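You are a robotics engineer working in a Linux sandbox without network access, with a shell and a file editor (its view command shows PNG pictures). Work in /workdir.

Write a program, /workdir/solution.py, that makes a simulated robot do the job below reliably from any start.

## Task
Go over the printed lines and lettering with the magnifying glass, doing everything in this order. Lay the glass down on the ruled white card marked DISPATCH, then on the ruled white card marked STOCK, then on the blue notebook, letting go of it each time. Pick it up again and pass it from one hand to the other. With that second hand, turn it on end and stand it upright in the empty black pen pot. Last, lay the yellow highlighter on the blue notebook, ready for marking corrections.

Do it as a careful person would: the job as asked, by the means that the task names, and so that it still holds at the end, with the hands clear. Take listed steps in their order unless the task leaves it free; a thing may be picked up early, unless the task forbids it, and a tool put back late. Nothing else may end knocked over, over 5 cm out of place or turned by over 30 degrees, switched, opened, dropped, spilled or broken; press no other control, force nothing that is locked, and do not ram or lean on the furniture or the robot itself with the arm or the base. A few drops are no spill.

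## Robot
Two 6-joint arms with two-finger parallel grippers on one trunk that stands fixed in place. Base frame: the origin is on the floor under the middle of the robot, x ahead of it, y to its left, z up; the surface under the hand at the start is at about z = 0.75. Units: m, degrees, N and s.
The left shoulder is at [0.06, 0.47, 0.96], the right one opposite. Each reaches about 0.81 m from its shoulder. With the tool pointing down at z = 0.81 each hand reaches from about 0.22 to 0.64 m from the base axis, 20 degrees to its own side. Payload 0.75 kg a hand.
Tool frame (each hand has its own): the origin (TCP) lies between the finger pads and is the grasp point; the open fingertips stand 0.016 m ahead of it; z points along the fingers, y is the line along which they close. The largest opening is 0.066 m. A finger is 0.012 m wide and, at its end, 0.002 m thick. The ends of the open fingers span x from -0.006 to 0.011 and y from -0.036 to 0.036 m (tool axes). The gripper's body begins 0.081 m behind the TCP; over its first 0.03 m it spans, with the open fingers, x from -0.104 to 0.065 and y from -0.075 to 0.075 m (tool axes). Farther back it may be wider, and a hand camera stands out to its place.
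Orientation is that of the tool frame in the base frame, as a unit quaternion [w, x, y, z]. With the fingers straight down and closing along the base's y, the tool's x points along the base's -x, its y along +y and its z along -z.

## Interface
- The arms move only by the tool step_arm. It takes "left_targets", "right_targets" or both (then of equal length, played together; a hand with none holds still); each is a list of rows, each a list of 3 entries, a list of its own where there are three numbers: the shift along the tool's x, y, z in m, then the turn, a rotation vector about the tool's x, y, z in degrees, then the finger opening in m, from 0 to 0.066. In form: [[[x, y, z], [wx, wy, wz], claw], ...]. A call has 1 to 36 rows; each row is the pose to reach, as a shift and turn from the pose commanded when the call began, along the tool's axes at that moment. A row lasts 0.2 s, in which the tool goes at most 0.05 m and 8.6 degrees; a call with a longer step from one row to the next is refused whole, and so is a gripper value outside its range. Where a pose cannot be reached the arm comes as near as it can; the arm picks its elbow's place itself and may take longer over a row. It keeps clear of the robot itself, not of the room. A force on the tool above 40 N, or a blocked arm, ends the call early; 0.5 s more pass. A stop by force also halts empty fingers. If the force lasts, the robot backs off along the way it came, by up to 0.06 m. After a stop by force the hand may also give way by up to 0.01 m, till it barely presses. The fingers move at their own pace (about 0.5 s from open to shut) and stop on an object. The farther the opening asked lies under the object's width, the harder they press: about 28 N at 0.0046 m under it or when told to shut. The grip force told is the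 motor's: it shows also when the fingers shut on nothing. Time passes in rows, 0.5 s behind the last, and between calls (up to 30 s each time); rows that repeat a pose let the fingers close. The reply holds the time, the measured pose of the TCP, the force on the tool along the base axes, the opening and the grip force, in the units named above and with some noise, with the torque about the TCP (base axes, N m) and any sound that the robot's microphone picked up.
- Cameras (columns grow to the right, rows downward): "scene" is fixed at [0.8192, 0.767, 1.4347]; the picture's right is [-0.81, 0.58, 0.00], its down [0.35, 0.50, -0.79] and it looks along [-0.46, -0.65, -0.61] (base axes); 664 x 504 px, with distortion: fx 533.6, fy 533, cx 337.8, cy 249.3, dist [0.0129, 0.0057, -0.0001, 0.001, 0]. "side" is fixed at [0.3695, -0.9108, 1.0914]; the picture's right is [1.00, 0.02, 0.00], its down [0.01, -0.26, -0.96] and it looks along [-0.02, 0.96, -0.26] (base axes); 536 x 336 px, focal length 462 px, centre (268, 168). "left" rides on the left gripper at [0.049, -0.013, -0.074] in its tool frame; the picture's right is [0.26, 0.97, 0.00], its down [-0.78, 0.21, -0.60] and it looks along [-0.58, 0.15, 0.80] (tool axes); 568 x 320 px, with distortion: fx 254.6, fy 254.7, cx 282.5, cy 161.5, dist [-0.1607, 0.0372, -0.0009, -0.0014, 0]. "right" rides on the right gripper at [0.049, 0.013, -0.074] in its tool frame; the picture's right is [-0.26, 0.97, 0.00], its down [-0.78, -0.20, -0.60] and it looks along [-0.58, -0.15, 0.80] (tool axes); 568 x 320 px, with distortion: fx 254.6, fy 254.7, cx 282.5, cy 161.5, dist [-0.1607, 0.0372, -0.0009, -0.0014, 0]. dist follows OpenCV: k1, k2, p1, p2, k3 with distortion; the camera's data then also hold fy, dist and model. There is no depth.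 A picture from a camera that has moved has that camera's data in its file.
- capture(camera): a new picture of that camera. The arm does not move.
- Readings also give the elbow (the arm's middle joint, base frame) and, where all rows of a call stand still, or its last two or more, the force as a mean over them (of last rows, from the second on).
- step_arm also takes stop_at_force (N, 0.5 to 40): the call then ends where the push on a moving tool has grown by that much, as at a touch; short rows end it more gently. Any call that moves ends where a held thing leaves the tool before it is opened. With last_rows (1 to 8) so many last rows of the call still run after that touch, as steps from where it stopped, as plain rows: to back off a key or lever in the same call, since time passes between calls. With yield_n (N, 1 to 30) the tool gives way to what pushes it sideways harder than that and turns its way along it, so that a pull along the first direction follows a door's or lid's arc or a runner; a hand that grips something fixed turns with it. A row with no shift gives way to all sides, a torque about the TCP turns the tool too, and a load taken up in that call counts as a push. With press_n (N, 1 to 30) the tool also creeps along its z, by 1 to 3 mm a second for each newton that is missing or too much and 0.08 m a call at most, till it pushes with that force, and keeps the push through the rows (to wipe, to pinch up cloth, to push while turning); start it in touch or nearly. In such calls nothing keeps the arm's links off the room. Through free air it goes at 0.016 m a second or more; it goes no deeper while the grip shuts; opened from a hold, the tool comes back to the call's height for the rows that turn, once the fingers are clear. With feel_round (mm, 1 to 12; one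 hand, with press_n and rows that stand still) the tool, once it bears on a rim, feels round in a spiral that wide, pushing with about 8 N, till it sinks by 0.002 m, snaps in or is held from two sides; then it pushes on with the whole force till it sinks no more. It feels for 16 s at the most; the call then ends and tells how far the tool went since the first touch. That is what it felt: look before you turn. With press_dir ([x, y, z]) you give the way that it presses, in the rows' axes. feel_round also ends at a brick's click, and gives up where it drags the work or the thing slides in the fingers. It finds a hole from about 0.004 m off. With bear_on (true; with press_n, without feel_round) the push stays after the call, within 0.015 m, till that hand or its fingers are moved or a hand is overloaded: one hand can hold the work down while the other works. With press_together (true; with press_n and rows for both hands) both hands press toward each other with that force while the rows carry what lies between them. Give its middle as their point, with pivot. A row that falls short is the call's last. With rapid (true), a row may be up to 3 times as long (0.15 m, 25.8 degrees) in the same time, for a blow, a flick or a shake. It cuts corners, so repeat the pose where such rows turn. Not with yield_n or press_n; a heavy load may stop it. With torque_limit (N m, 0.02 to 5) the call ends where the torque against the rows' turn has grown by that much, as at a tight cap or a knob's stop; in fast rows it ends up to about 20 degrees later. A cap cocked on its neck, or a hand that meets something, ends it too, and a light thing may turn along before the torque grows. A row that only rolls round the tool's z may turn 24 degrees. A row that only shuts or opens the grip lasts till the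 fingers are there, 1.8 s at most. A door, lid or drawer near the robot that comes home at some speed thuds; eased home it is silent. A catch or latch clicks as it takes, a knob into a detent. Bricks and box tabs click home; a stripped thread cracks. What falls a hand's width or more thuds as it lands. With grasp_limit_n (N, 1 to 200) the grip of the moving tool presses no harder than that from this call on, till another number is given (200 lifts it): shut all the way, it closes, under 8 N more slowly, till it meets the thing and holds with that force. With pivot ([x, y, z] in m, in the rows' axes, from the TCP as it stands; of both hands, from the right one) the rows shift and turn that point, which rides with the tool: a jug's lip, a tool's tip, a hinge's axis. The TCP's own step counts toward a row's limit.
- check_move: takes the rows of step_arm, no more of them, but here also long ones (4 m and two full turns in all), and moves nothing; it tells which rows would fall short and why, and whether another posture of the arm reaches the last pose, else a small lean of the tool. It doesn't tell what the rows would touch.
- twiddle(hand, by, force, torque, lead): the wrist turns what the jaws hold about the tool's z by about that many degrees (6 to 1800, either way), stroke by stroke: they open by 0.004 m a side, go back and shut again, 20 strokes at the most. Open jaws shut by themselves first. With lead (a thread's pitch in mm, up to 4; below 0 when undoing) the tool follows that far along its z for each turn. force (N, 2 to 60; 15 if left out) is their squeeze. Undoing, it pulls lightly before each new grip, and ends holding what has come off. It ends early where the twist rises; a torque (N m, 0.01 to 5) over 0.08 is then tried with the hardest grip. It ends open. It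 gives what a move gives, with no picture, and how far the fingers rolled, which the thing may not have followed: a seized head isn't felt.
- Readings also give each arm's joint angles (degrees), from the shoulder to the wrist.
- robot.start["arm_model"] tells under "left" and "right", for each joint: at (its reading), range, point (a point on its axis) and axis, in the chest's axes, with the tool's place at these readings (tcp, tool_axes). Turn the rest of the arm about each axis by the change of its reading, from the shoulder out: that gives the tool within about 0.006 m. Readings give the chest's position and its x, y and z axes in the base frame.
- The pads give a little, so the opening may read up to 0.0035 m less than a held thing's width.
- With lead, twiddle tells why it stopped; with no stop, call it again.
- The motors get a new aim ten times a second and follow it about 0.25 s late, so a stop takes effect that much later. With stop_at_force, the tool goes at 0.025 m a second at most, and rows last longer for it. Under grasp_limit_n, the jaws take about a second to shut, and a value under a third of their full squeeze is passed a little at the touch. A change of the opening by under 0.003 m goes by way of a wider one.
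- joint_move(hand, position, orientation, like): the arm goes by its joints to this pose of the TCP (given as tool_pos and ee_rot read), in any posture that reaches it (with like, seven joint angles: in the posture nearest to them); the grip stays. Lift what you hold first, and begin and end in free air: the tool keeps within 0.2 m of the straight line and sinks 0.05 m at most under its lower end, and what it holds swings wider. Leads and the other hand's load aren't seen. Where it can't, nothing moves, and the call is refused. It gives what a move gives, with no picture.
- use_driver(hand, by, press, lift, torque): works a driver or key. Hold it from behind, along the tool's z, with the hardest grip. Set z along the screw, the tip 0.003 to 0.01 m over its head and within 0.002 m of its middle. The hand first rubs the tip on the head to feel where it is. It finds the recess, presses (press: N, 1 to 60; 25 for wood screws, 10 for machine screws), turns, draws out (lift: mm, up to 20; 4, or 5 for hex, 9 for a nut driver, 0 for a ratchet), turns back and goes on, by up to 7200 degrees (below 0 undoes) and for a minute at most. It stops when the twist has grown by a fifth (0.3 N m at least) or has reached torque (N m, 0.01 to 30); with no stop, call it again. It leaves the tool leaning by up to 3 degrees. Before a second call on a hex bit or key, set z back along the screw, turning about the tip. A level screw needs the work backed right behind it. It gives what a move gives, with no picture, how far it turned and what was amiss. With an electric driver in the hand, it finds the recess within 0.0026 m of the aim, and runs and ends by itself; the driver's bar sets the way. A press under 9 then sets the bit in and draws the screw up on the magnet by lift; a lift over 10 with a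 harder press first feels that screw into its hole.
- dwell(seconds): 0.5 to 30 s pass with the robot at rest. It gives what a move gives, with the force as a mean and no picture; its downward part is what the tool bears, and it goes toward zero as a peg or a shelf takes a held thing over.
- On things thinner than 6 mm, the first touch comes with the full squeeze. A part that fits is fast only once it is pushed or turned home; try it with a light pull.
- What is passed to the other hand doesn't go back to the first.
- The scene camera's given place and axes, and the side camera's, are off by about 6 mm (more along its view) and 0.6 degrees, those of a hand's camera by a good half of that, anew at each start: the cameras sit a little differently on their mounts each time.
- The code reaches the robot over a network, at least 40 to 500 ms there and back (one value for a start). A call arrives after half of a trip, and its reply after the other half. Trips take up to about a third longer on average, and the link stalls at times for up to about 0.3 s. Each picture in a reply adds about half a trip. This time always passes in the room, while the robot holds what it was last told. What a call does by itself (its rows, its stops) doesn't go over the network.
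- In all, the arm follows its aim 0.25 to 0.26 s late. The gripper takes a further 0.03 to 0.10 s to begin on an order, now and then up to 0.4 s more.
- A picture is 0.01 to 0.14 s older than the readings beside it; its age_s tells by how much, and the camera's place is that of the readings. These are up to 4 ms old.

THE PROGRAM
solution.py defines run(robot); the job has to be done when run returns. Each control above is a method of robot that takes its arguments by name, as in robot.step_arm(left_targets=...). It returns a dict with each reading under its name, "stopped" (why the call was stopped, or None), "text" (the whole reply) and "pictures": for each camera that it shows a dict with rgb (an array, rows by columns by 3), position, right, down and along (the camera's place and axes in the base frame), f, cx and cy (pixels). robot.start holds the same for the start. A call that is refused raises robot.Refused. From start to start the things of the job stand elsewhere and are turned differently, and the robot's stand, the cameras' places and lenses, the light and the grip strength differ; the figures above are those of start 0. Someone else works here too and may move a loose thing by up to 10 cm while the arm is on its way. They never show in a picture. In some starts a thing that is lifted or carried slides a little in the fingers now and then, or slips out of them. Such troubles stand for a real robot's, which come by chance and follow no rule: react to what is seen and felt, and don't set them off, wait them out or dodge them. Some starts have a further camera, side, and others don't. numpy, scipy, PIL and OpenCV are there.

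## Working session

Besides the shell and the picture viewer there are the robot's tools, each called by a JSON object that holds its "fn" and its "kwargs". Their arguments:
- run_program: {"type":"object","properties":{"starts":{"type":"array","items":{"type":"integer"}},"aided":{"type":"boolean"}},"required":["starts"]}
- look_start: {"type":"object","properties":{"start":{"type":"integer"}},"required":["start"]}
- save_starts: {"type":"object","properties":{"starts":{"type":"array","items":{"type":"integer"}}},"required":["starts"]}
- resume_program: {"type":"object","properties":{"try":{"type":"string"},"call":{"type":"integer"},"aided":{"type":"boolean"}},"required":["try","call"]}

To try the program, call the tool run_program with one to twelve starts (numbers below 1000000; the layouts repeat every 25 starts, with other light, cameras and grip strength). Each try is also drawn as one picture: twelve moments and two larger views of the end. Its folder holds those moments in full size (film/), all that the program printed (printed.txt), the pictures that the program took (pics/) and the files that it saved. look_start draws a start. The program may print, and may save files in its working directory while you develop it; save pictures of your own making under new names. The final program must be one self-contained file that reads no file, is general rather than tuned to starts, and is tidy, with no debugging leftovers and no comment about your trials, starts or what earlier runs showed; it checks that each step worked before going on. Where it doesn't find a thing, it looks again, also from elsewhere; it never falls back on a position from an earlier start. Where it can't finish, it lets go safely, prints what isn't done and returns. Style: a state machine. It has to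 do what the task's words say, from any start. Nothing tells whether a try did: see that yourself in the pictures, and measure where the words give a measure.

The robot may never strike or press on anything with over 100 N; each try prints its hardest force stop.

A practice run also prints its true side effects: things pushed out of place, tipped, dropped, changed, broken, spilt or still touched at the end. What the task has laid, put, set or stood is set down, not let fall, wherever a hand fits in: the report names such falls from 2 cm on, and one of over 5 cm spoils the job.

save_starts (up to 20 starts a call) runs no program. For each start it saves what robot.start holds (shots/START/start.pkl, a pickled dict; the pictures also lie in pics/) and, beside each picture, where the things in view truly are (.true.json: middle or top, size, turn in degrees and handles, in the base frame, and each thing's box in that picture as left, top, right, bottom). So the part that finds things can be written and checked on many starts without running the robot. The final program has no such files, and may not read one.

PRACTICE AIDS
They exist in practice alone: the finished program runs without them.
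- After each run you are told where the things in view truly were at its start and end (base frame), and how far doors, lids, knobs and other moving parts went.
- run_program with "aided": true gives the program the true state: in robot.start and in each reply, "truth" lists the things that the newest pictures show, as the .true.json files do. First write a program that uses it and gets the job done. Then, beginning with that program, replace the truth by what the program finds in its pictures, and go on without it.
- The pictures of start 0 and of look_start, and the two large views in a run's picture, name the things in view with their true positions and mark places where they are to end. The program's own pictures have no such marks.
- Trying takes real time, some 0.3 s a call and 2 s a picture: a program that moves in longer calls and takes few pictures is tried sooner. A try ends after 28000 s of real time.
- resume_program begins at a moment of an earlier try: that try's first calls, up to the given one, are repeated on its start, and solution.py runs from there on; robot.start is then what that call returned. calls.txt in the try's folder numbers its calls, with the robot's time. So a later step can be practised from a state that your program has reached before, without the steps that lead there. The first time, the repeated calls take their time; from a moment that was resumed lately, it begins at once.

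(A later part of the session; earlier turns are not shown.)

```bash
cd /workdir; cat parts/45_shape.py parts/50_desk.py parts/60_plan.py
```

```text
# ---------------------------------------------------------------------------------------------------- shapes

# A cut through a tube: its two half axes, a roundness from 0 (a box) to 1 (an ellipse), and the only side that shows.
Section = namedtuple("Section", "middle tangent wide high roundness outward", defaults=(1.0, (0, 0, 0)))


def hoop(centre, radius, wide, high, roundness=1.0, count=32):
    angles = (np.arange(count) + 0.5) * 2 * math.pi / count
    return [Section(centre + radius * out, np.cross((0, 0, 1), out), wide * out, (0, 0, high), roundness)
            for out in np.c_[np.cos(angles), np.sin(angles), 0 * angles]]


def rod(xs, wides, highs):
    return [Section((x, 0, 0), (1, 0, 0), (0, wide, 0), (0, 0, high)) for x, wide, high in zip(xs, wides, highs)]


def rod_end(x, depth, high, ys):
    return [Section((x - depth, y, 0), (0, 1, 0), (depth, 0, 0), (0, 0, high), outward=(depth, 0, 0)) for y in ys]


def nudged(frame, nudges, pivot):
    """The frame shifted along and turned about its own axes, by each row of nudges."""
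    steps = np.tile(np.eye(4), (len(nudges), 1, 1))
    steps[:, :3, :3] = Rotation.from_rotvec(nudges[:, 3:]).as_matrix()
    steps[:, :3, 3] = nudges[:, :3] + pivot - steps[:, :3, :3] @ pivot
    return frame @ steps


Fit = namedtuple("Fit", "frame evidence quality seen")


class Shape:
    """A thing made of tubes, which is found by how well the edges in pictures follow its outline."""

    def __init__(self, sections):
        self.middle, self.tangent, self.wide, self.high, self.roundness, self.outward = (
            np.array(column, np.float32) for column in zip(*sections))

    def outline(self, view, frames):
        """Pixels of both outlines of each section, their direction as a doubled angle, and which of them count."""
        local = (inverse(view.frame) @ frames).astype(np.float32)
        turned = local[:, :3, :3].transpose(0, 2, 1)
        sight = self.middle + (turned @ local[:, :3, 3:])[:, None, :, 0]
        normal = np.cross(self.tangent, sight)
        shares = unit(np.dstack([(normal * self.wide).sum(2), (normal * self.high).sum(2)]))
        shares = np.sign(shares) * np.abs(shares) ** self.roundness[:, None]
        bulge = shares[..., :1] * self.wide + shares[..., 1:] * self.high
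        points = np.hstack([sight + bulge, sight - bulge]) @ turned
        x, y, _ = np.moveaxis(normal @ turned, 2, 0)
        direction = np.dstack([x * x - y * y, 2 * x * y]) / (x * x + y * y + 1e-12)[..., None]
        facing = (bulge * self.outward).sum(2)
        pixels = view.distort(np.clip(points[..., :2] / np.maximum(points[..., 2:], 1e-3), -3, 3))
        return pixels, np.hstack([direction, direction]), np.hstack([facing >= 0, facing <= 0])

    def match(self, views, frames, tolerance):
        """For each frame, the summed agreement with the pictures' edges, and the number of outline points in view."""
        agreement, seen = np.zeros((2, len(frames)))
        for view in views:
            depth = (frames[:, :3, 3] - view.eye) @ view.frame[:3, 2]
            middle = view.pixels(frames[:, :3, 3]) - view.lens[:2, 2]
            reach = view.lens[:2, 2] + 0.1 * view.lens[0, 0] / np.maximum(depth, 0.02)[:, None]
            inside = np.flatnonzero((depth > 0) & (np.abs(middle) < reach).all(1))
            for chunk in np.array_split(inside, len(inside) // 2000 + 1) if len(inside) else ():
                pixels, direction, counts = self.outline(view, frames[chunk])
                grain = view.sample(view.grain(tolerance * view.lens[0, 0] / np.median(depth[inside])), pixels)
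                agreement[chunk] += ((grain[..., :2] * direction).sum(2) * counts).sum(1)
                seen[chunk] += (grain[..., 2] * counts).sum(1)
        return agreement, seen

    def judge(self, views, frame):
        agreement, seen = (value[0] for value in self.match(views, frame[None], 0.0006))
        return Fit(frame, agreement - 0.1 * seen, agreement / (seen + 10), seen / (2 * len(self.middle)))

    def refine(self, views, frame, spreads, pivot=(0, 0, 0)):
        """The best fit near a frame; spreads tells how far it may be off along and about each of its own axes."""
        spreads, pivot = np.array(spreads, float), np.array(pivot, float)
        scales = np.array([1, 1, 1, 0.04, 0.08, 0.08]) * spreads
        random = np.random.default_rng(0)
        best, scatter = np.zeros(6), np.eye(6)
        for count in (900, 400, 300, 200, 200, 200, 200):
            tolerance = np.clip(0.4 * np.sqrt(np.diag(scatter) @ scales ** 2 / 3), 0.0006, 0.004)
            tries = np.vstack([best, random.multivariate_normal(best, scatter, count) * (spreads > 0)])
            agreement, seen = self.match(views, nudged(frame, tries * spreads, pivot), tolerance)
            order = np.argsort(0.15 * (tries ** 2).sum(1) + 0.05 * seen - agreement)[:16]
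            best = tries[order[:4]].mean(0)
            scatter = np.cov(tries[order].T) + 0.12 * scatter
        return self.judge(views, nudged(frame, (best * spreads)[None], pivot)[0])


class Desk:
    """What is known of the things on the desk."""

    def __init__(self, robot, arms, calibration):
        self.robot, self.arms, self.calibration = robot, arms, calibration
        self.frames = {}
        self.glass_in_pot = False
        self.views = []

    @property
    def table(self):
        return self.calibration.table

    def frame(self, name):
        return self.calibration.frame(name) if name in Calibration.SIZES else self.frames.get(name)

    def look(self, camera):
        view = View(camera, self.robot.capture(camera=camera)["pictures"][camera], self.arms)
        view.landmarks = self.calibration.learn(view)
        self.views.append(view)
        return view

    def clutter(self, name, frame, target):
        return 0.0


# ---------------------------------------------------------------------------------------------------- planning

GRIP_OPENING = 0.05
TIP_CLEARANCE = 0.003                   # between the fingertips and what a gripped thing lies on
HOVER = 0.07
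RIM_GRIP = GLASS_HALF - 0.010           # where on the glass's axis the second hand takes the ring
HEADINGS = np.radians(np.arange(-180, 180, 15))
OUT_OF_THE_QUESTION = 1e3

HAND_POINTS = np.vstack([grid((0,), (-0.035, 0.035), (FINGERTIP,)), grid((-0.015, 0.015), (-0.052, 0.052), (-0.03,)),
                         grid((-0.02, 0.02), (-0.07, -0.035, 0.035, 0.07), (-0.075,)),
                         grid((0.045, 0.068), (-0.025, 0.025), (-0.078, -0.11)),
                         grid((-0.104, -0.06), (-0.025, 0.025), (-0.10,)),
                         grid((-0.035, 0.035), (-0.035, 0.035), (-0.13, -0.17))])
ROUND = np.array([(math.cos(angle), math.sin(angle), 0) for angle in np.arange(8) * math.pi / 4])
OUTLINES = {"glass": np.vstack([grid(np.linspace(-GLASS_HALF, 0, 4), (-0.01, 0.01), (0,)),
                                (RING_AT, 0, 0) + RING_OUTER * ROUND]),
            "marker": grid(np.linspace(-0.5, 0.5, 5) * MARKER_LENGTH, (-MARKER_RADIUS, MARKER_RADIUS), (0,))}
AXIS_HEIGHTS = {"glass": GLASS_HEIGHT, "marker": MARKER_RADIUS}

Grip = namedtuple("Grip", "side tool cost")             # the tool in the frame of the lying thing
Pass = namedtuple("Pass", "glass taker")                # the glass and the second hand when it changes hands


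def top_grip(name, side, at, flipped, lean, cost=0.0):
    """Fingers astride a lying thing, at that place on its axis."""
    depth = (FINGERTIP + TIP_CLEARANCE - AXIS_HEIGHTS[name]) / math.cos(math.radians(lean))
    tool = backed(pose(pointing(math.pi * flipped, math.radians(lean)), (at, 0, 0)), depth)
    return Grip(side, tool, cost + (lean / 30) ** 2 + (0.6 if flipped and name == "glass" else 0))


def carrying_grips(name):
    usual, at = ("left", -0.02) if name == "glass" else ("right", 0.0)
    return [top_grip(name, side, at, flipped, lean, 0.0 if side == usual else 3.0)
            for side in ("left", "right") for flipped in (0, 1) for lean in (-30, -15, 0, 12, 24, 36)]


def passing_grips():
    return [top_grip("glass", "right", -0.02, 0, lean) for lean in (-15, 0, 15)]


def standing_grips():
    """Grips on the neck with which the second hand can stand the glass in the pot by itself."""
    return [top_grip("glass", "left", 0.002, 0, -30), top_grip("glass", "left", 0.002, 1, 30)]


def upright(spin, foot):
    """The glass standing on the end of its handle."""
    return pose(turn_z(spin) @ np.array([[0, -1, 0], [0, 0, -1], [1, 0, 0.0]]), foot + (0, 0, GLASS_HALF))


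def shortfall(value, plenty):
    return max(0.0, 1 - value / plenty) ** 2


class Planner:
    """Chooses grips, places and paths that the arms reach with ease and with room to spare."""

    def __init__(self, arms, desk):
        self.arms, self.desk = arms, desk

    def room(self, points):
        """Least distance to the robot's stand and to the pot, with the glass if it stands in it."""
        shelf = np.hypot(*np.maximum(points[:, ::2] - (SHELF_FRONT - 0.025, SHELF_TOP - 0.01), 0).T).min()
        return min(shelf, self.room_from_pot(points))

    def room_from_pot(self, points):
        pot = self.desk.frame("pot")
        if pot is None:
            return 1.0
        radius, height = (0.07, 2 * GLASS_HALF + 0.005) if self.desk.glass_in_pot else (POT_RADIUS, POT_HEIGHT)
        beside = np.linalg.norm(points[:, :2] - pot[:2, 3], axis=1) - radius
        return np.hypot(np.maximum(beside, 0), np.maximum(points[:, 2] - pot[2, 3] - height, 0)).min()

    @staticmethod
    def body(arm, q, hand=HAND_POINTS):
        elbow, wrist, tool = arm.kin.chain(q + arm.calibration.offsets(arm.side))
        return np.vstack([apply(tool, hand), np.linspace(wrist, elbow, 6) - (0, 0, 0.035)])

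    def strain(self, arm, tool, bend=1, lift=0.0, hand=HAND_POINTS):
        """How awkward a pose is, together with the same pose lifted."""
        worst, postures = 0.0, []
        for height in {0.0, lift}:
            q, spare = arm.posture(raised(tool, height), bend)
            margin, kink = arm.kin.margin(q), bend * q[4]
            if spare < 0.004 or margin < 0.07 or kink < 0.25:
                return OUT_OF_THE_QUESTION
            room = self.room(self.body(arm, q, hand))
            postures.append(q)
            if room < 0.008 or np.abs(q - postures[0]).max() > 1.0:
                return OUT_OF_THE_QUESTION
            worst = max(worst, 3 * (shortfall(spare, 0.04) + shortfall(margin, 0.35) + shortfall(kink, 0.7))
                        + 8 * shortfall(room, 0.06))
        return worst

    def placements(self, name, target):
        """Ways for a thing to lie on a card, the notebook or any free part of the desk, each with its cost."""
        if target == "desk":
            centres = [(lying(x, y, 0, self.desk.table), 0.0) for x in (0.33, 0.41) for y in (-0.06, 0.04, 0.14, 0.24)]
        else:
            centres = [(self.desk.frame(target), 0.0)]
        if target == "notebook":
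            centres += [(shifted(centres[0][0], (-0.012, side * 0.022, 0)), 1.5) for side in (1, -1)]
        result = []
        for (centre, cost), yaw in itertools.product(centres, HEADINGS[::2 if target == "desk" else 1]):
            frame = lying(*centre[:2, 3], yaw, centre[2, 3] + AXIS_HEIGHTS[name])
            if name == "glass" and target != "notebook":
                frame = frame @ pose(position=(-0.012, 0, 0))
            outline = apply(frame, OUTLINES[name])
            room = self.room_from_pot(outline)
            if room > 0.012:
                askew = math.sin(yaw - yaw_of(centre)) ** 2 if target != "desk" else 0.0
                result.append((frame, cost + 0.5 * askew + 5 * shortfall(room, 0.05)
                               + self.desk.clutter(name, frame, target)))
        return result

    def effort(self, grip, frame):
        return self.strain(self.arms[grip.side], frame @ grip.tool, lift=HOVER)

    def worth(self, name, stops, last_grips):
        """The placements at the first stop, each with the cost of all that is to follow from there."""
        placements = self.placements(name, stops[0])
        onward = self.prospects(name, stops[1:], last_grips)
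        return [(frame, cost + min([30.0] + [tail + self.effort(grip, frame) for grip, tail in onward]))
                for frame, cost in placements]

    def prospects(self, name, stops, last_grips):
        """The grips that get a thing to the first stop, each with the cost of all that is to follow."""
        if not stops:
            return [(grip, grip.cost) for grip in last_grips]
        placements = self.worth(name, stops, last_grips)
        costs = [(grip, grip.cost + self.placement(grip, placements)[0]) for grip in carrying_grips(name)]
        return [(grip, cost) for grip, cost in costs if cost < OUT_OF_THE_QUESTION]

    def placement(self, grip, placements, near=None):
        """The best of the placements for a grip, and its cost; near is a posture not to be left without need."""
        best = (OUT_OF_THE_QUESTION, None)
        for frame, cost in sorted(placements, key=lambda item: item[1]):
            if cost >= best[0]:
                break
            cost += self.effort(grip, frame)
            if near is not None:
                cost += 0.15 * np.abs(self.arms[grip.side].posture(frame @ grip.tool)[0] - near).max()
            best = min(best, (cost, frame), key=lambda item: item[0])
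        return best

    def grip(self, name, frame, stops, last_grips, sides):
        """The grip to take now, looking ahead over all the stops; None if there is none."""
        costs = [(tail + self.effort(grip, frame), grip) for grip, tail in self.prospects(name, stops, last_grips)
                 if grip.side in sides]
        cost, grip = min(costs, key=lambda item: item[0], default=(OUT_OF_THE_QUESTION, None))
        return grip if cost < OUT_OF_THE_QUESTION else None

    def standing(self, held, near=None):
        """Cost, wrist bend and spin with which the left hand best stands the glass in the pot."""
        arm, foot = self.arms["left"], self.desk.frame("pot")[:3, 3] + (0, 0, POT_FLOOR)
        options = []
        for spin, bend in itertools.product(HEADINGS, (1, -1)):
            tool = upright(spin, foot) @ inverse(held)
            cost = self.strain(arm, tool, bend, POT_HEIGHT + 0.02, HAND_POINTS[6:])
            if near is not None:
                cost += 0.3 * np.abs(arm.posture(tool, bend)[0] - near).max()
            options.append((cost, bend, spin))
        return min(options)

    def passing(self, held):
        """Where the right hand is to hold the glass out, level, and how the left is to take it by the ring."""
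        left, right = self.arms["left"], self.arms["right"]
        best = (OUT_OF_THE_QUESTION, None)
        for slant in np.radians((0, 20, 40, 55, 70)):
            taker = inverse(upright(0, np.zeros(3))) @ pose(pointing(0, slant), (0, 0, GLASS_HALF + RIM_GRIP))
            standing = self.standing(inverse(taker))[0] + 1.5 * slant ** 2
            for x, y, yaw, face in itertools.product((0.36, 0.42), (-0.10, -0.04, 0.02), HEADINGS, (0, math.pi)):
                if standing >= best[0]:
                    break
                glass = lying(x, y, yaw, self.desk.table + 0.17)
                tool = glass @ pose(turn((face, 0, 0))) @ taker
                cost = standing + self.strain(right, glass @ inverse(held)) + 3 * math.hypot(x - 0.38, y + 0.04)
                if cost < best[0]:
                    cost += max(self.strain(left, tool, -1), self.strain(left, backed(tool, 0.07), -1))
                    cost += 0.3 * abs(left.posture(tool, -1)[0][3])
                    best = min(best, (cost, Pass(glass, tool)), key=lambda item: item[0])
        return best[1]

    def vantage(self, arm, point, distance, unlike=()):
        """Cost and posture for a good look at a point, from another side than the camera places in unlike."""
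        options = []
        for heading, lean, ahead in itertools.product(HEADINGS[::2], (-0.4, -0.2, 0, 0.2, 0.45), (0.48, 0.62)):
            rotation = pointing(heading, lean)
            eye = point - distance * rotation @ (-math.sin(ahead), 0, math.cos(ahead))
            tool = pose(rotation, eye - rotation @ (0.049, 0, -0.074))
            if tool[2, 3] < self.desk.table + HOVER + 0.02:
                continue
            q = arm.posture(tool)[0]
            sight = np.linspace(point, eye, 8)[1:]
            cost = (self.strain(arm, tool) + 2 * (lean + ahead) ** 2
                    + 0.25 * np.abs(q - arm.reading).max()
                    + sum(3 * shortfall(np.linalg.norm(eye - other), 0.8 * distance) for other in unlike)
                    + (3 * shortfall(self.room(sight), 0.05) if self.room(point[None]) > 0 else 0))
            options.append((cost, q))
        return min(options, key=lambda item: item[0])

    def outlook(self, arm, point):
        """A posture from which to watch a point, as near to it as the other arm allows."""
        other = self.arms["left" if arm.side == "right" else "right"]
        obstacle = self.body(other, other.reading)
        options = []
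        for x, y, lean in itertools.product((0.34, 0.42, 0.50), (-0.22, -0.14, -0.06, 0.02, 0.10), (0.3, 0.55)):
            heading = math.atan2(point[1] - y, point[0] - x)
            tool = pose(pointing(heading, lean), (x, y, self.desk.table + 0.22))
            q = arm.posture(tool)[0]
            room = np.linalg.norm(self.body(arm, q)[:, None] - obstacle, axis=2).min()
            distance = math.hypot(point[0] - x, point[1] - y)
            options.append((self.strain(arm, tool) + 50 * shortfall(room, 0.16) + 5 * abs(distance - 0.25)
                            + abs(math.atan2(distance + 0.08, 0.17) - lean - 0.55), q))
        return min(options, key=lambda item: item[0])[1]

    def path_room(self, arm, postures):
        """Least room along straight lines through the postures, less what is lacking at their two ends."""
        other = self.arms["left" if arm.side == "right" else "right"]
        obstacle = self.body(other, other.reading)
        hand = np.vstack([HAND_POINTS, apply(arm.load.frame, OUTLINES[arm.load.name])]) if arm.load else HAND_POINTS
        rooms = []
        for q in np.vstack([np.linspace(a, b, 20) for a, b in zip(postures, postures[1:])]):
            points = self.body(arm, q, hand)
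            rooms.append(min(self.room(points), points[:, 2].min() - self.desk.table - 0.015,
                             np.linalg.norm(points[:, None] - obstacle, axis=2).min() - 0.03))
        return min(rooms) - min(0.035, rooms[0] - 0.004, rooms[-1] - 0.004)

    def route(self, arm, goal):
        """Postures that lead to the goal: straight there if that is free, else higher up and farther from the stand."""
        def lifted(q, height, forward):
            tool, bend = arm.kin.forward(q), 1 if q[4] >= 0 else -1
            tool = shifted(tool, (forward, 0, max(0.0, self.desk.table + height - tool[2, 3])))
            return arm.kin.solve(within_reach(arm.kin, tool, bend), bend)[0]

        routes = [[arm.reading, goal]]
        for height, forward in ((0.12, 0), (0.16, 0), (0.21, 0), (0.21, 0.05), (0.27, 0), (0.33, 0), (0.33, 0.06)):
            if self.path_room(arm, routes[-1]) > 0:
                return routes[-1][1:]
            vias = [lifted(q, height, forward) for q in (arm.reading, goal)]
            routes.append([arm.reading, *[via for via, end in zip(vias, (arm.reading, goal))
                                          if arm.kin.margin(via) > 0.02 and np.abs(via - end).max() < 1.5], goal])
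        return max(routes, key=lambda route: self.path_room(arm, route))[1:]
```

```bash
cd /workdir; cat parts/70_job.py dev/wrap.py dev/rv.py dev/dims.py; ls runs
```

```text
# ---------------------------------------------------------------------------------------------------- the job

Step = namedtuple("Step", "thing target words")
STEPS = (Step("glass", "dispatch", "laying the magnifying glass on the DISPATCH card"),
         Step("glass", "stock", "laying the magnifying glass on the STOCK card"),
         Step("glass", "notebook", "laying the magnifying glass on the notebook"),
         Step("glass", "pot", "passing the magnifying glass to the other hand and standing it in the pen pot"),
         Step("marker", "notebook", "laying the highlighter on the notebook"))

# Hand poses for the first look round, and for an arm that waits: x, y, z, heading, lean.
ROUNDS = {"left": ((0.37, 0.36, 1.02, -10, -10), (0.39, 0.38, 0.99, -85, -10), (0.53, 0.27, 0.98, -150, -5),
                   (0.43, 0.12, 0.98, -100, -15), (0.32, 0.20, 0.96, -30, 5), (0.41, 0.12, 0.98, 55, -10)),
          "right": ((0.36, -0.06, 0.99, 70, -5), (0.40, -0.32, 0.99, 95, -10), (0.52, -0.22, 0.98, 160, -10),
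                    (0.31, -0.22, 0.97, 20, -15), (0.40, -0.08, 0.97, -90, -15))}
PARKED = {"left": (0.36, 0.52, 1.04, 0, 0), "right": (0.33, -0.42, 1.04, 0, 0)}
GRIP_WIDTHS = {"glass": (0.011, 0.027), "marker": (0.011, 0.021)}
POT_ASIDE, POT_LEAN = 0.017, 0.13
MOST_SETBACKS = 6


def hand_pose(x, y, z, heading, lean):
    return pose(pointing(math.radians(heading), math.radians(lean)), (x, y, z))


class Job:
    """The state machine.  Each state is a method that returns the next state, or None at the end."""

    def __init__(self, robot):
        self.robot = robot
        self.calibration = Calibration()
        self.arms = {side: Arm(robot, side, self.calibration) for side in ("left", "right")}
        self.desk = Desk(robot, self.arms, self.calibration)
        self.planner = Planner(self.arms, self.desk)
        self.done = 0                   # how many of the steps
        self.passed = False             # whether the glass has changed hands
        self.grip = self.stops = None

    def run(self):
        state, setbacks = self.survey, 0
        while state:
            try:
                state = state()
            except (Setback, self.robot.Refused) as trouble:
                print(f"Setback: {trouble}")
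                setbacks += 1
                state = self.recover if setbacks <= MOST_SETBACKS else None

    @property
    def step(self):
        return STEPS[self.done]

    @property
    def last_grips(self):
        """The grips with which the thing is to be picked up after its last stop."""
        return [] if self.step.thing == "marker" else standing_grips() if self.passed else passing_grips()

    # Moves that the states share.

    def travel(self, arm, goal):
        for q in self.planner.route(arm, goal):
            arm.swing(q)

    def park(self, arm):
        goal = arm.posture(hand_pose(*PARKED[arm.side]))[0]
        if np.abs(goal - arm.reading).max() > 0.15:
            self.travel(arm, goal)

    def take_turn(self, side):
        """The arm that is to work, with the other one out of its way."""
        self.park(self.arms["left" if side == "right" else "right"])
        return self.arms[side]

    def hover(self, arm, tool):
        self.travel(arm, arm.posture(raised(tool, HOVER))[0])

    def view_point(self, point, distance=0.27, unlike=()):
        """A picture of a point from whichever empty hand gets the better look."""
        options = {side: self.planner.vantage(arm, point, distance, unlike) for side, arm in self.arms.items()
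                   if not arm.load}
        busy = min(options, key=lambda side: np.linalg.norm(self.arms[side].tool[:3, 3] - point))
        side = min(options, key=lambda side: options[side][0] + (side != busy))
        if options[side][0] >= OUT_OF_THE_QUESTION:
            return self.desk.look("scene")
        self.travel(self.take_turn(side), options[side][1])
        return self.desk.look(side)

    def sight(self, name):
        frame = self.desk.frame(name)
        view = self.view_point(frame[:3, 3], 0.32 if name == "pot" else 0.27)
        return self.desk.find(name, [view])

    # The states.

    def survey(self):
        """Look round with every camera, which calibrates them, and find all the things."""
        self.desk.look("scene")
        for side in ("right", "left"):
            arm = self.take_turn(side)
            for place in ROUNDS[side]:
                self.travel(arm, arm.posture(hand_pose(*place))[0])
                self.desk.look(side)
        self.desk.look("scene")
        for name in ("pot", "glass", "marker"):
            self.desk.find(name, self.desk.views)
        return self.locate

    def locate(self):
        self.sight(self.step.thing)
        return self.choose_grip

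    def choose_grip(self):
        """Plan for the whole way ahead; if no grip leads to the next stop, go by way of a free spot on the desk."""
        name = self.step.thing
        stops = [step.target for step in STEPS[self.done:] if step.thing == name and step.target != "pot"]
        for self.stops in (stops, ["desk"] + stops):
            self.grip = self.planner.grip(name, self.desk.frame(name), self.stops, self.last_grips, ("left", "right"))
            if self.grip:
                return self.grasp
        raise Setback(f"no hand can get a grip on the {name}")

    def grasp(self):
        name, arm = self.step.thing, self.take_turn(self.grip.side)
        arm.set_claw(GRIP_OPENING, 1)
        planned = self.desk.frame(name)
        self.hover(arm, planned @ self.grip.tool)
        frame = self.desk.find(name, [self.desk.look(arm.side)])
        distance, angle = gap(frame, planned)
        if distance > 0.015 or angle > 0.2:
            return self.locate
        if arm.lower(frame @ self.grip.tool) > 0.004:
            raise Setback("the fingers came down on something")
        self.desk.look(arm.side)
        arm.set_claw(0.0, 4)
        if not GRIP_WIDTHS[name][0] < arm.opening < GRIP_WIDTHS[name][1]:
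            raise Setback(f"the fingers closed to {arm.opening:.3f} m, which is not the {name}")
        held = inverse(arm.tool) @ frame
        held[1, 3] = 0.0
        arm.load = Load(name, held)
        arm.rise(arm.tool[2, 3] + HOVER)
        return self.carry if self.stops else self.turn_on_end if self.passed else self.hand_over

    def carry(self):
        arm, target = self.arms[self.grip.side], self.stops[0]
        name, grip = arm.load.name, self.grip._replace(tool=inverse(arm.load.frame))
        expected = self.desk.frame(target)
        frame = self.planner.placement(grip, self.planner.worth(name, self.stops, self.last_grips), arm.reading)[1]
        if frame is None:
            raise Setback(f"the {arm.side} hand cannot reach the {target}")
        self.hover(arm, frame @ grip.tool)
        self.desk.look(arm.side)
        if target != "desk" and apart(expected, self.desk.frame(target)) > 0.008:
            return self.carry
        self.desk.frames[name] = frame
        return self.lay

    def lay(self):
        arm = self.arms[self.grip.side]
        tool = self.desk.frame(arm.load.name) @ inverse(arm.load.frame)
        if arm.lower(tool) > 0.012:
            raise Setback(f"the {arm.load.name} met something on the way down")
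        self.let_go(arm)
        arm.rise(tool[2, 3] + HOVER)
        return self.check_laid

    @staticmethod
    def let_go(arm, opening=GRIP_OPENING):
        arm.load = None
        arm.set_claw(arm.opening + 0.006, 2)
        arm.set_claw(opening, 4)

    def check_laid(self):
        name, target = self.step.thing, self.stops[0]
        frame = self.sight(name)
        if target != "desk":
            if apart(frame, self.desk.frame(target)) > 0.04:
                raise Setback(f"the {name} does not lie on the {target}")
            self.done += 1
        return self.finish if self.done == len(STEPS) else self.choose_grip if self.step.thing == name else self.locate

    def hand_over(self):
        left, right = self.arms["left"], self.arms["right"]
        plan = self.planner.passing(right.load.frame)
        if plan is None:
            raise Setback("there is no way to pass the glass and stand it in the pot")
        self.travel(right, right.posture(plan.glass @ inverse(right.load.frame))[0])
        right.settle(plan.glass @ inverse(right.load.frame), 0.006)
        self.desk.find_held(right, [self.desk.look("right")])
        left.set_claw(FULL_OPENING, 1)
        self.travel(left, left.posture(backed(plan.taker, 0.07), -1)[0])
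        glass = self.desk.find_held(right, [self.desk.look("left"), self.desk.look("scene")])
        taker = glass @ inverse(plan.glass) @ plan.taker
        left.settle(backed(taker, 0.045), 0.003)
        left.settle(taker, 0.002)
        self.desk.look("left")
        left.set_claw(0.0, 6)
        if not 0.003 < left.opening < 0.02:
            raise Setback(f"the fingers closed to {left.opening:.3f} m, which is not the ring")
        held = inverse(left.tool) @ glass
        self.let_go(right)
        left.load, self.passed = Load("glass", held), True
        right.reach(backed(right.tool, 0.06))
        self.park(right)
        return self.turn_on_end

    def turn_on_end(self):
        arm = self.arms["left"]
        cost, bend, spin = self.planner.standing(arm.load.frame, arm.reading)
        if cost >= OUT_OF_THE_QUESTION:
            raise Setback("the pot is out of reach")
        pot = self.desk.frame("pot")
        over = upright(spin, pot[:3, 3] + (0, 0, POT_HEIGHT + 0.025))
        self.travel(arm, arm.posture(over @ inverse(arm.load.frame), bend)[0])
        arm.settle(over @ inverse(arm.load.frame), 0.003)
        right = self.arms["right"]
        self.travel(right, self.planner.outlook(right, pot[:3, 3] + (0, 0, 0.12)))
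        views = [self.desk.look("right"), self.desk.look("scene")]
        if apart(pot, self.desk.find("pot", views)) > 0.008:
            return self.turn_on_end
        self.desk.find_held(arm, views)
        self.desk.frames["glass"] = upright(spin, self.desk.frame("pot")[:3, 3] + (0, 0, POT_FLOOR))
        return self.stand

    def stand(self):
        """Lower the handle into the pot, and lean the glass on the rim close by, so that it stays nearly upright."""
        arm, glass = self.arms["left"], self.desk.frame("glass")
        if arm.lower(raised(glass, 0.012) @ inverse(arm.load.frame)) > 0.015:
            raise Setback("the glass met the pot's rim")
        self.desk.find_held(arm, [self.desk.look("right"), self.desk.look("scene")])
        leaning = [glass @ pose(turn_y(-side * POT_LEAN), (-GLASS_HALF, 0, side * POT_ASIDE))
                   @ pose(position=(GLASS_HALF, 0, 0)) @ inverse(arm.load.frame) for side in (1, -1)]
        tool = min(leaning, key=lambda tool: self.planner.strain(arm, tool, arm.bend, 0.0, HAND_POINTS[6:]))
        arm.settle(raised(tool, 0.012))
        arm.lower(raised(tool, -0.01))
        self.desk.find_held(arm, [self.desk.look("scene")])
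        self.let_go(arm, FULL_OPENING)
        arm.reach(within_reach(arm.kin, backed(arm.tool, 0.07), arm.bend))
        arm.rise(self.desk.table + 0.27)
        self.desk.glass_in_pot = True
        return self.check_stood

    def check_stood(self):
        self.view_point(self.desk.frame("pot")[:3, 3] + (0, 0, 0.1), 0.3)
        self.desk.find("glass", [self.desk.look("scene")])
        self.done += 1
        return self.locate

    def recover(self):
        for arm in self.arms.values():
            if not arm.load:
                arm.set_claw(FULL_OPENING)
            arm.rise(self.desk.table + 0.1)
        if self.arms["left"].load and self.step.target == "pot" and not self.stops:
            return self.turn_on_end
        if any(arm.load for arm in self.arms.values()):
            return self.carry if self.stops else self.hand_over
        return self.locate

    def finish(self):
        for arm in self.arms.values():
            self.park(arm)
        print("The job is done.")


def run(robot):
    Job(robot).run()
import sys,time,pickle,copy,traceback,builtins
import main as M
from main import *
np.set_printoptions(suppress=True,linewidth=200,precision=1)
TN={'dispatch':'dispatch card','stock':'index card','notebook':'notebook','glass':'magnifying glass','pot':'pen pot','marker':'highlighter'}
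def log(*a):
    with open('log.txt','a') as f: builtins.print(*a,file=f)
class Spy:
    def __init__(s,robot): s.r=robot; s.start=robot.start; s.Refused=robot.Refused; s.truth={}; s.n=0; s.t=0; s.see(robot.start)
    def see(s,r):
        s.t=r.get('time',s.t)
        s.fresh={t['name']:t for t in r.get('truth',[])} if r.get('pictures') else {}
        for n,t in s.fresh.items():
            o=s.truth.get(n)
            if o and n!='magnifying glass' and 'staples' not in n and not (n=='highlighter' and max(t['centre'][2],o['centre'][2])>0.79) and 'centre' in t and np.linalg.norm(np.subtract(o['centre'],t['centre']))>0.004: log('   ! moved',n,o['centre'],o.get('yaw'),'->',t['centre'],t.get('yaw'))
            s.truth[n]=t
    def __getattr__(s,k):
        f=getattr(s.r,k)
        def g(**kw):
            r=f(**kw); s.n+=1; s.see(r); tx=r.get('text','')
            with open('texts.txt','a') as fh: builtins.print(s.n,k,tx.replace('\n',' | '),file=fh)
            if r.get('stopped'): log('   stop:',s.n,r['stopped'][:150])
            for w in ('short','heard','ound:','thud','reach'):
                if w in tx: i=tx.find(w); log('   text:',s.n,tx[max(0,i-60):i+140].replace('\n',' ')); break
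            return r
        return g
def tframe(name,t):
    if t is None: return None
    c=np.array(t['centre'])
    if name=='pot': return lying(c[0],c[1],0,0.75)
    if name=='glass' and 'handles' in t and t['tilt']>3:
        x=unit(c-np.array(t['handles'][0])); y=unit(np.cross((0,0,1),x)); return pose(np.c_[x,y,np.cross(x,y)],c)
    return lying(c[0],c[1],np.radians(t['yaw']+(90 if name=='notebook' else 0)),c[2])
def ferr(name,f,t):
    if f is None or t is None: return None
    g=tframe(name,t)
    return np.r_[(f[:3,3]-g[:3,3])*1000,np.degrees(wrapped(yaw_of(f)-yaw_of(g),2*np.pi if name=='glass' else np.pi))]
def go(robot,cheat=(),record=True,patch=None):
    spy=Spy(robot); rec=[]; M.print=lambda *a:(log('PRINT',*a),builtins.print(*a))
    job=Job(spy); desk=job.desk; look0=desk.look; cur=['']
    def look(cam):
        v=look0(cam); v.truth=dict(spy.truth); v.fresh=set(spy.fresh); v.state=cur[0]; v.done=job.done
        v.loads={s:(a.load and tuple(a.load),a.tool,a.opening,a.reading) for s,a in job.arms.items()}; v.known={n:desk.frame(n) for n in TN}
        rec.append(v); log('   look',len(rec)-1,cam,''.join(sorted(n[0] for n in v.landmarks))); return v
    desk.look=look
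    def bias():
        if not hasattr(spy,'__dict__') or 'b' not in spy.__dict__: spy.b=np.mean([ferr(n,desk.frame(n),spy.truth[TN[n]])[:3] for n in('dispatch','stock')],0)/1000
        return spy.b
    if 'find' in cheat:
        def find(name,views,**kw):
            f=shifted(tframe(name,spy.truth.get(TN[name])),bias()); o=desk.frames.get(name)
            if name=='marker' and o is not None and abs(wrapped(yaw_of(f)-yaw_of(o)))>1.6: f=f@pose(turn_z(np.pi))
            desk.frames[name]=f; t=spy.truth[TN[name]]; log('   true',name,t['centre'],t['yaw'],t['tilt'],t['foot_top_z'],f[:3,0]*100 if t['tilt']>3 else ''); return f
        def find_held(arm,views):
            f=arm.tool@arm.load.frame; t=spy.truth[TN['glass']]; log('   held',f[:3,3]*1000,f[:3,0]*100,'true',(np.array(t['centre'])+bias())*1000,tframe('glass',t)[:3,0]*100,t['tilt'],'w',arm.opening); return f
        desk.find=find; desk.find_held=find_held
    else:
        find0=desk.find
        def find(name,views,*a,**kw):
            f=find0(name,views,*a,**kw); log('   find',name,None if f is None else f[:3,3]*1000,'err',ferr(name,f,spy.truth.get(TN[name])),getattr(desk,'note','')); return f
        desk.find=find
    for name in [n for n,f in vars(Job).items() if n in 'survey locate choose_grip grasp carry lay check_laid hand_over present take turn_on_end stand check_stood recover finish give_up put_back final_check'.split()]:
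        def wrapf(f,name):
            def g():
                cur[0]=name; log(f'{name} done={job.done} call={spy.n} t={spy.t:.0f} cpu={time.process_time():.0f}')
                r=f()
                if name=='survey':
                    log('   cal',*[f"{n} {ferr(n,desk.frame(n),spy.truth.get(TN[n]))}" for n in ('dispatch','stock','notebook')],'tab',round(desk.table,4),*[np.degrees(job.calibration.offsets(s)) for s in job.arms])
                if name=='choose_grip' and job.grip: log('   grip',job.grip.side,job.grip.tool[:3,2]*100,round(job.grip.tool[1,1]),job.stops)
                return r
            return g
        setattr(job,name,wrapf(getattr(job,name),name))
    for a in job.arms.values():
        def hook(a):
            l0=a.lower; c0=a.set_claw; s0=a.send; tr=[]
            def send(p):
                try: s0(p)
                finally:
                    with open('trace.txt','a') as fh: builtins.print(spy.n,a.side,len(p),'cmd',p[-1][:3,3]*1000,'lag',(p[-1]-a.measured)[:3,3]*1000,np.degrees(turn_vector(p[-1][:3,:3]@a.measured[:3,:3].T)),'q',np.degrees(a.reading),'qc',np.degrees(a.kin.solve(p[-1],a.bend)[0]-a.reading),'w',a.opening,file=fh)
                tr.append((a.tool[2,3],a.measured[2,3]-a.command[2,3]))
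            a.send=send
            def lower(target,*x,**k):
                tr.clear(); r=l0(target,*x,**k); log('   lower',a.side,' '.join(f'{(z-target[2,3])*1000:.1f}/{u*1000:.0f}' for z,u in tr),'err',(a.tool-target)[:3,3]*1000,round(np.degrees(gap(a.tool,target)[1]),1),'q',np.degrees(a.reading).round().astype(int)); return r
            def claw(o,*x,**k):
                w=a.opening; c0(o,*x,**k)
                if o==0 or w<0.03 and o<0.04: log('   claw',a.side,w,'->',a.opening)
            a.lower=lower; a.set_claw=claw
        hook(a)
    if patch: patch(job,spy)
    try: job.run()
    except Exception: log(traceback.format_exc()); builtins.print('CRASH')
    finally:
        log('end call',spy.n,'t',spy.t,'cpu',round(time.process_time()))
        if record:
            out=[]
            for v in rec:
                v=copy.copy(v); v.arm=None; v.rgb=v.rgb.astype(np.uint8); v.clear=v.clear.astype(np.uint8)
                for k in [k for k in vars(v) if k in('grain','slopes','cache')]: setattr(v,k,None)
                out.append(v)
            pickle.dump(dict(views=out,mean=job.calibration.mean,start={k:x for k,x in robot.start.items() if k!='pictures'}),open('views.pkl','wb'))
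from wrap import *
import glob,os
np.set_printoptions(suppress=True,linewidth=200,precision=2)
def load(run):
    D=pickle.load(open(f'/workdir/runs/{run}/views.pkl','rb'))
    for v in D['views']: v.rgb=v.rgb.astype(np.float32); v.clear=v.clear.astype(np.float32); v.run=run
    return D['views']
def show(ims,name,cols=3,gamma=1.0):
    h=max(i.shape[0] for i in ims); w=max(i.shape[1] for i in ims); rows=-(-len(ims)//cols)
    o=np.zeros((rows*h,cols*w,3),np.uint8)
    for k,i in enumerate(ims):
        if i.ndim==2: i=np.dstack([i]*3)
        o[k//cols*h:k//cols*h+i.shape[0],k%cols*w:k%cols*w+i.shape[1]]=(255*(np.clip(i,0,255)/255)**gamma).astype(np.uint8)
    cv2.imwrite('/workdir/view/'+name+'.png',o[...,::-1])
def tag(im,t):
    im=np.ascontiguousarray(im).astype(np.uint8); cv2.putText(im,str(t),(4,14),0,0.5,(255,255,0),1); return im
class FA:
    def __init__(s,kin): s.kin=kin
def load(run):
    D=pickle.load(open(f'/workdir/runs/{run}/views.pkl','rb')); cal=Calibration(); cal.mean=D['mean']
    V=D['views']
    for v in V:
        v.__dict__.pop('grain',None); v.rgb=v.rgb.astype(np.float32); v.clear=v.clear.astype(np.float32); v.run=run; v.grains={}; v.table=cal.table
        if v.camera!='scene': v.arm=FA(Kinematics(D['start'],v.camera))
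        if v.state=='survey': cal.place(v)
    last=[v for v in V if v.state=='survey'][-1]
    b=np.mean([ferr(n,last.known[n],last.truth[TN[n]])[:3] for n in('dispatch','stock') if last.known[n] is not None],0)/1000
    for v in V: v.bias=b
    return V
def tf(v,name): return shifted(tframe(name,v.truth[TN[name]]),v.bias)
def overlay(v,shape,f,zoom=2,half=110,gamma=0.6):
    px,_,c=shape.outline(v,f[None]); px=px[0][c[0]]; m=np.clip(px.mean(0),[half,half],np.array(v.rgb.shape[1::-1])-half).astype(int)-half
    im=v.rgb[m[1]:m[1]+2*half,m[0]:m[0]+2*half]; im=255*(im/255)**gamma
    im=cv2.resize(im,None,fx=zoom,fy=zoom,interpolation=cv2.INTER_CUBIC).clip(0,255).astype(np.uint8)
    for p in px: cv2.circle(im,tuple(np.rint((p-m+0.5)*zoom-0.5).astype(int).tolist()),1,(255,0,0),-1)
    return im
def runs(*pre): return sorted(os.path.basename(os.path.dirname(p)) for q in pre for p in glob.glob(f'/workdir/runs/{q}*/views.pkl'))
from rv import *
def glass(p):
    R,w,h,q,at,w1,w2,w3,w4,h1,h2=p
    xs=np.linspace(-0.082,0.008,20); half=np.interp(xs,(-0.083,-0.065,-0.045,-0.02,0.0),(w1-0.001,w1,w2,w3,w4))
    return Shape(hoop(np.array((at,0,0)),R,w,h,q)+rod(xs,half,np.interp(xs,(-0.06,0),(h1,h2)))+rod_end(-0.095,0.011,0.008,(-0.002,0.002)))
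def pot(p):
    R,h,z,Rb,wb,hb=p
    return Shape(hoop(np.array((0,0,z)),R,0.0015,h,0.6)+hoop(np.array((0,0,hb)),Rb,wb,hb,0.4))
def marker(p):
    r,L=p; xs=np.linspace(-0.055,0.055,20)
    return Shape(rod(xs,r+0*xs,r+0*xs)+rod_end(L,0.002,0.007,(-0.003,0,0.003))+rod_end(-L,-0.002,0.007,(-0.003,0,0.003)))
S={'glass':[],'pot':[],'marker':[]}
for r in runs('010','011'):
    for v in load(r):
        if v.camera=='scene': continue
        if v.state in('locate','check_laid','grasp') and v.done<4: S['glass'].append(v)
        if v.state in('locate','check_laid','grasp') and v.done==4: S['marker'].append(v)
        if v.state=='survey' and v.camera=='left' and v.sees(tf(v,'pot')[:3,3]+grid((-.04,.04),(-.04,.04),(0,0.1)))>0.7: S['pot'].append(v)
for name,mk,p,st,sp in(('glass',glass,[0.039,0.0025,0.0065,0.3,0.0535,.012,.0112,.0088,.0077,.009,.006],[.0002,.0002,.0003,.1,.0004,.0003,.0003,.0003,.0003,.0004,.0004],(.004,.004,.001,0,0,.03)),('pot',pot,[0.039,0.003,0.095,0.0385,0.0015,0.004],[.0003,.0003,.0007,.0004,.0005,.0005],(.004,.004,0,0,0,0)),('marker',marker,[0.0085,0.061],[.0003,.0005],(.004,.004,0,0,0,.03))):
    V=S[name][::max(1,len(S[name])//60)]; p=np.array(p)
    for it in range(2):
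        t=time.time(); F=[mk(p).refine([v],tf(v,name),sp) for v in V]; t=(time.time()-t)/len(V)
        q=lambda p: np.mean([mk(p).judge([v],f.frame).quality for v,f in zip(V,F)])
        best=q(p)
        for rep in range(3):
          for k in range(len(p)):
            for s in(1,-1):
                n=p.copy(); n[k]+=s*st[k]; b=q(n)
                if b>best: best,p=b,n
        print(name,len(V),round(best,3),p*1000,round(t,2))
    E=np.array([(inverse(tf(v,name))@f.frame)[:3,3]*1000 for v,f in zip(V,F)]); print(E.mean(0),E.std(0),np.sort([f.quality for f in F]))
    o=np.argsort([f.quality for f in F]); S[name]=[tag(overlay(V[i],mk(p),F[i].frame,1.5),f'{F[i].quality:.2f}') for i in(o[0],o[2],o[5],o[len(o)//2],o[-1])]
show(S['glass']+S['pot']+S['marker'],'a',5)
003_start0
004_start0
004_start4
004_start5
005_start13
006_start18
007_start0
008_start0
009_start0
010_start0
010_start2
010_start3
011_start1
011_start14
011_start18
011_start5
011_start7
011_start9
```

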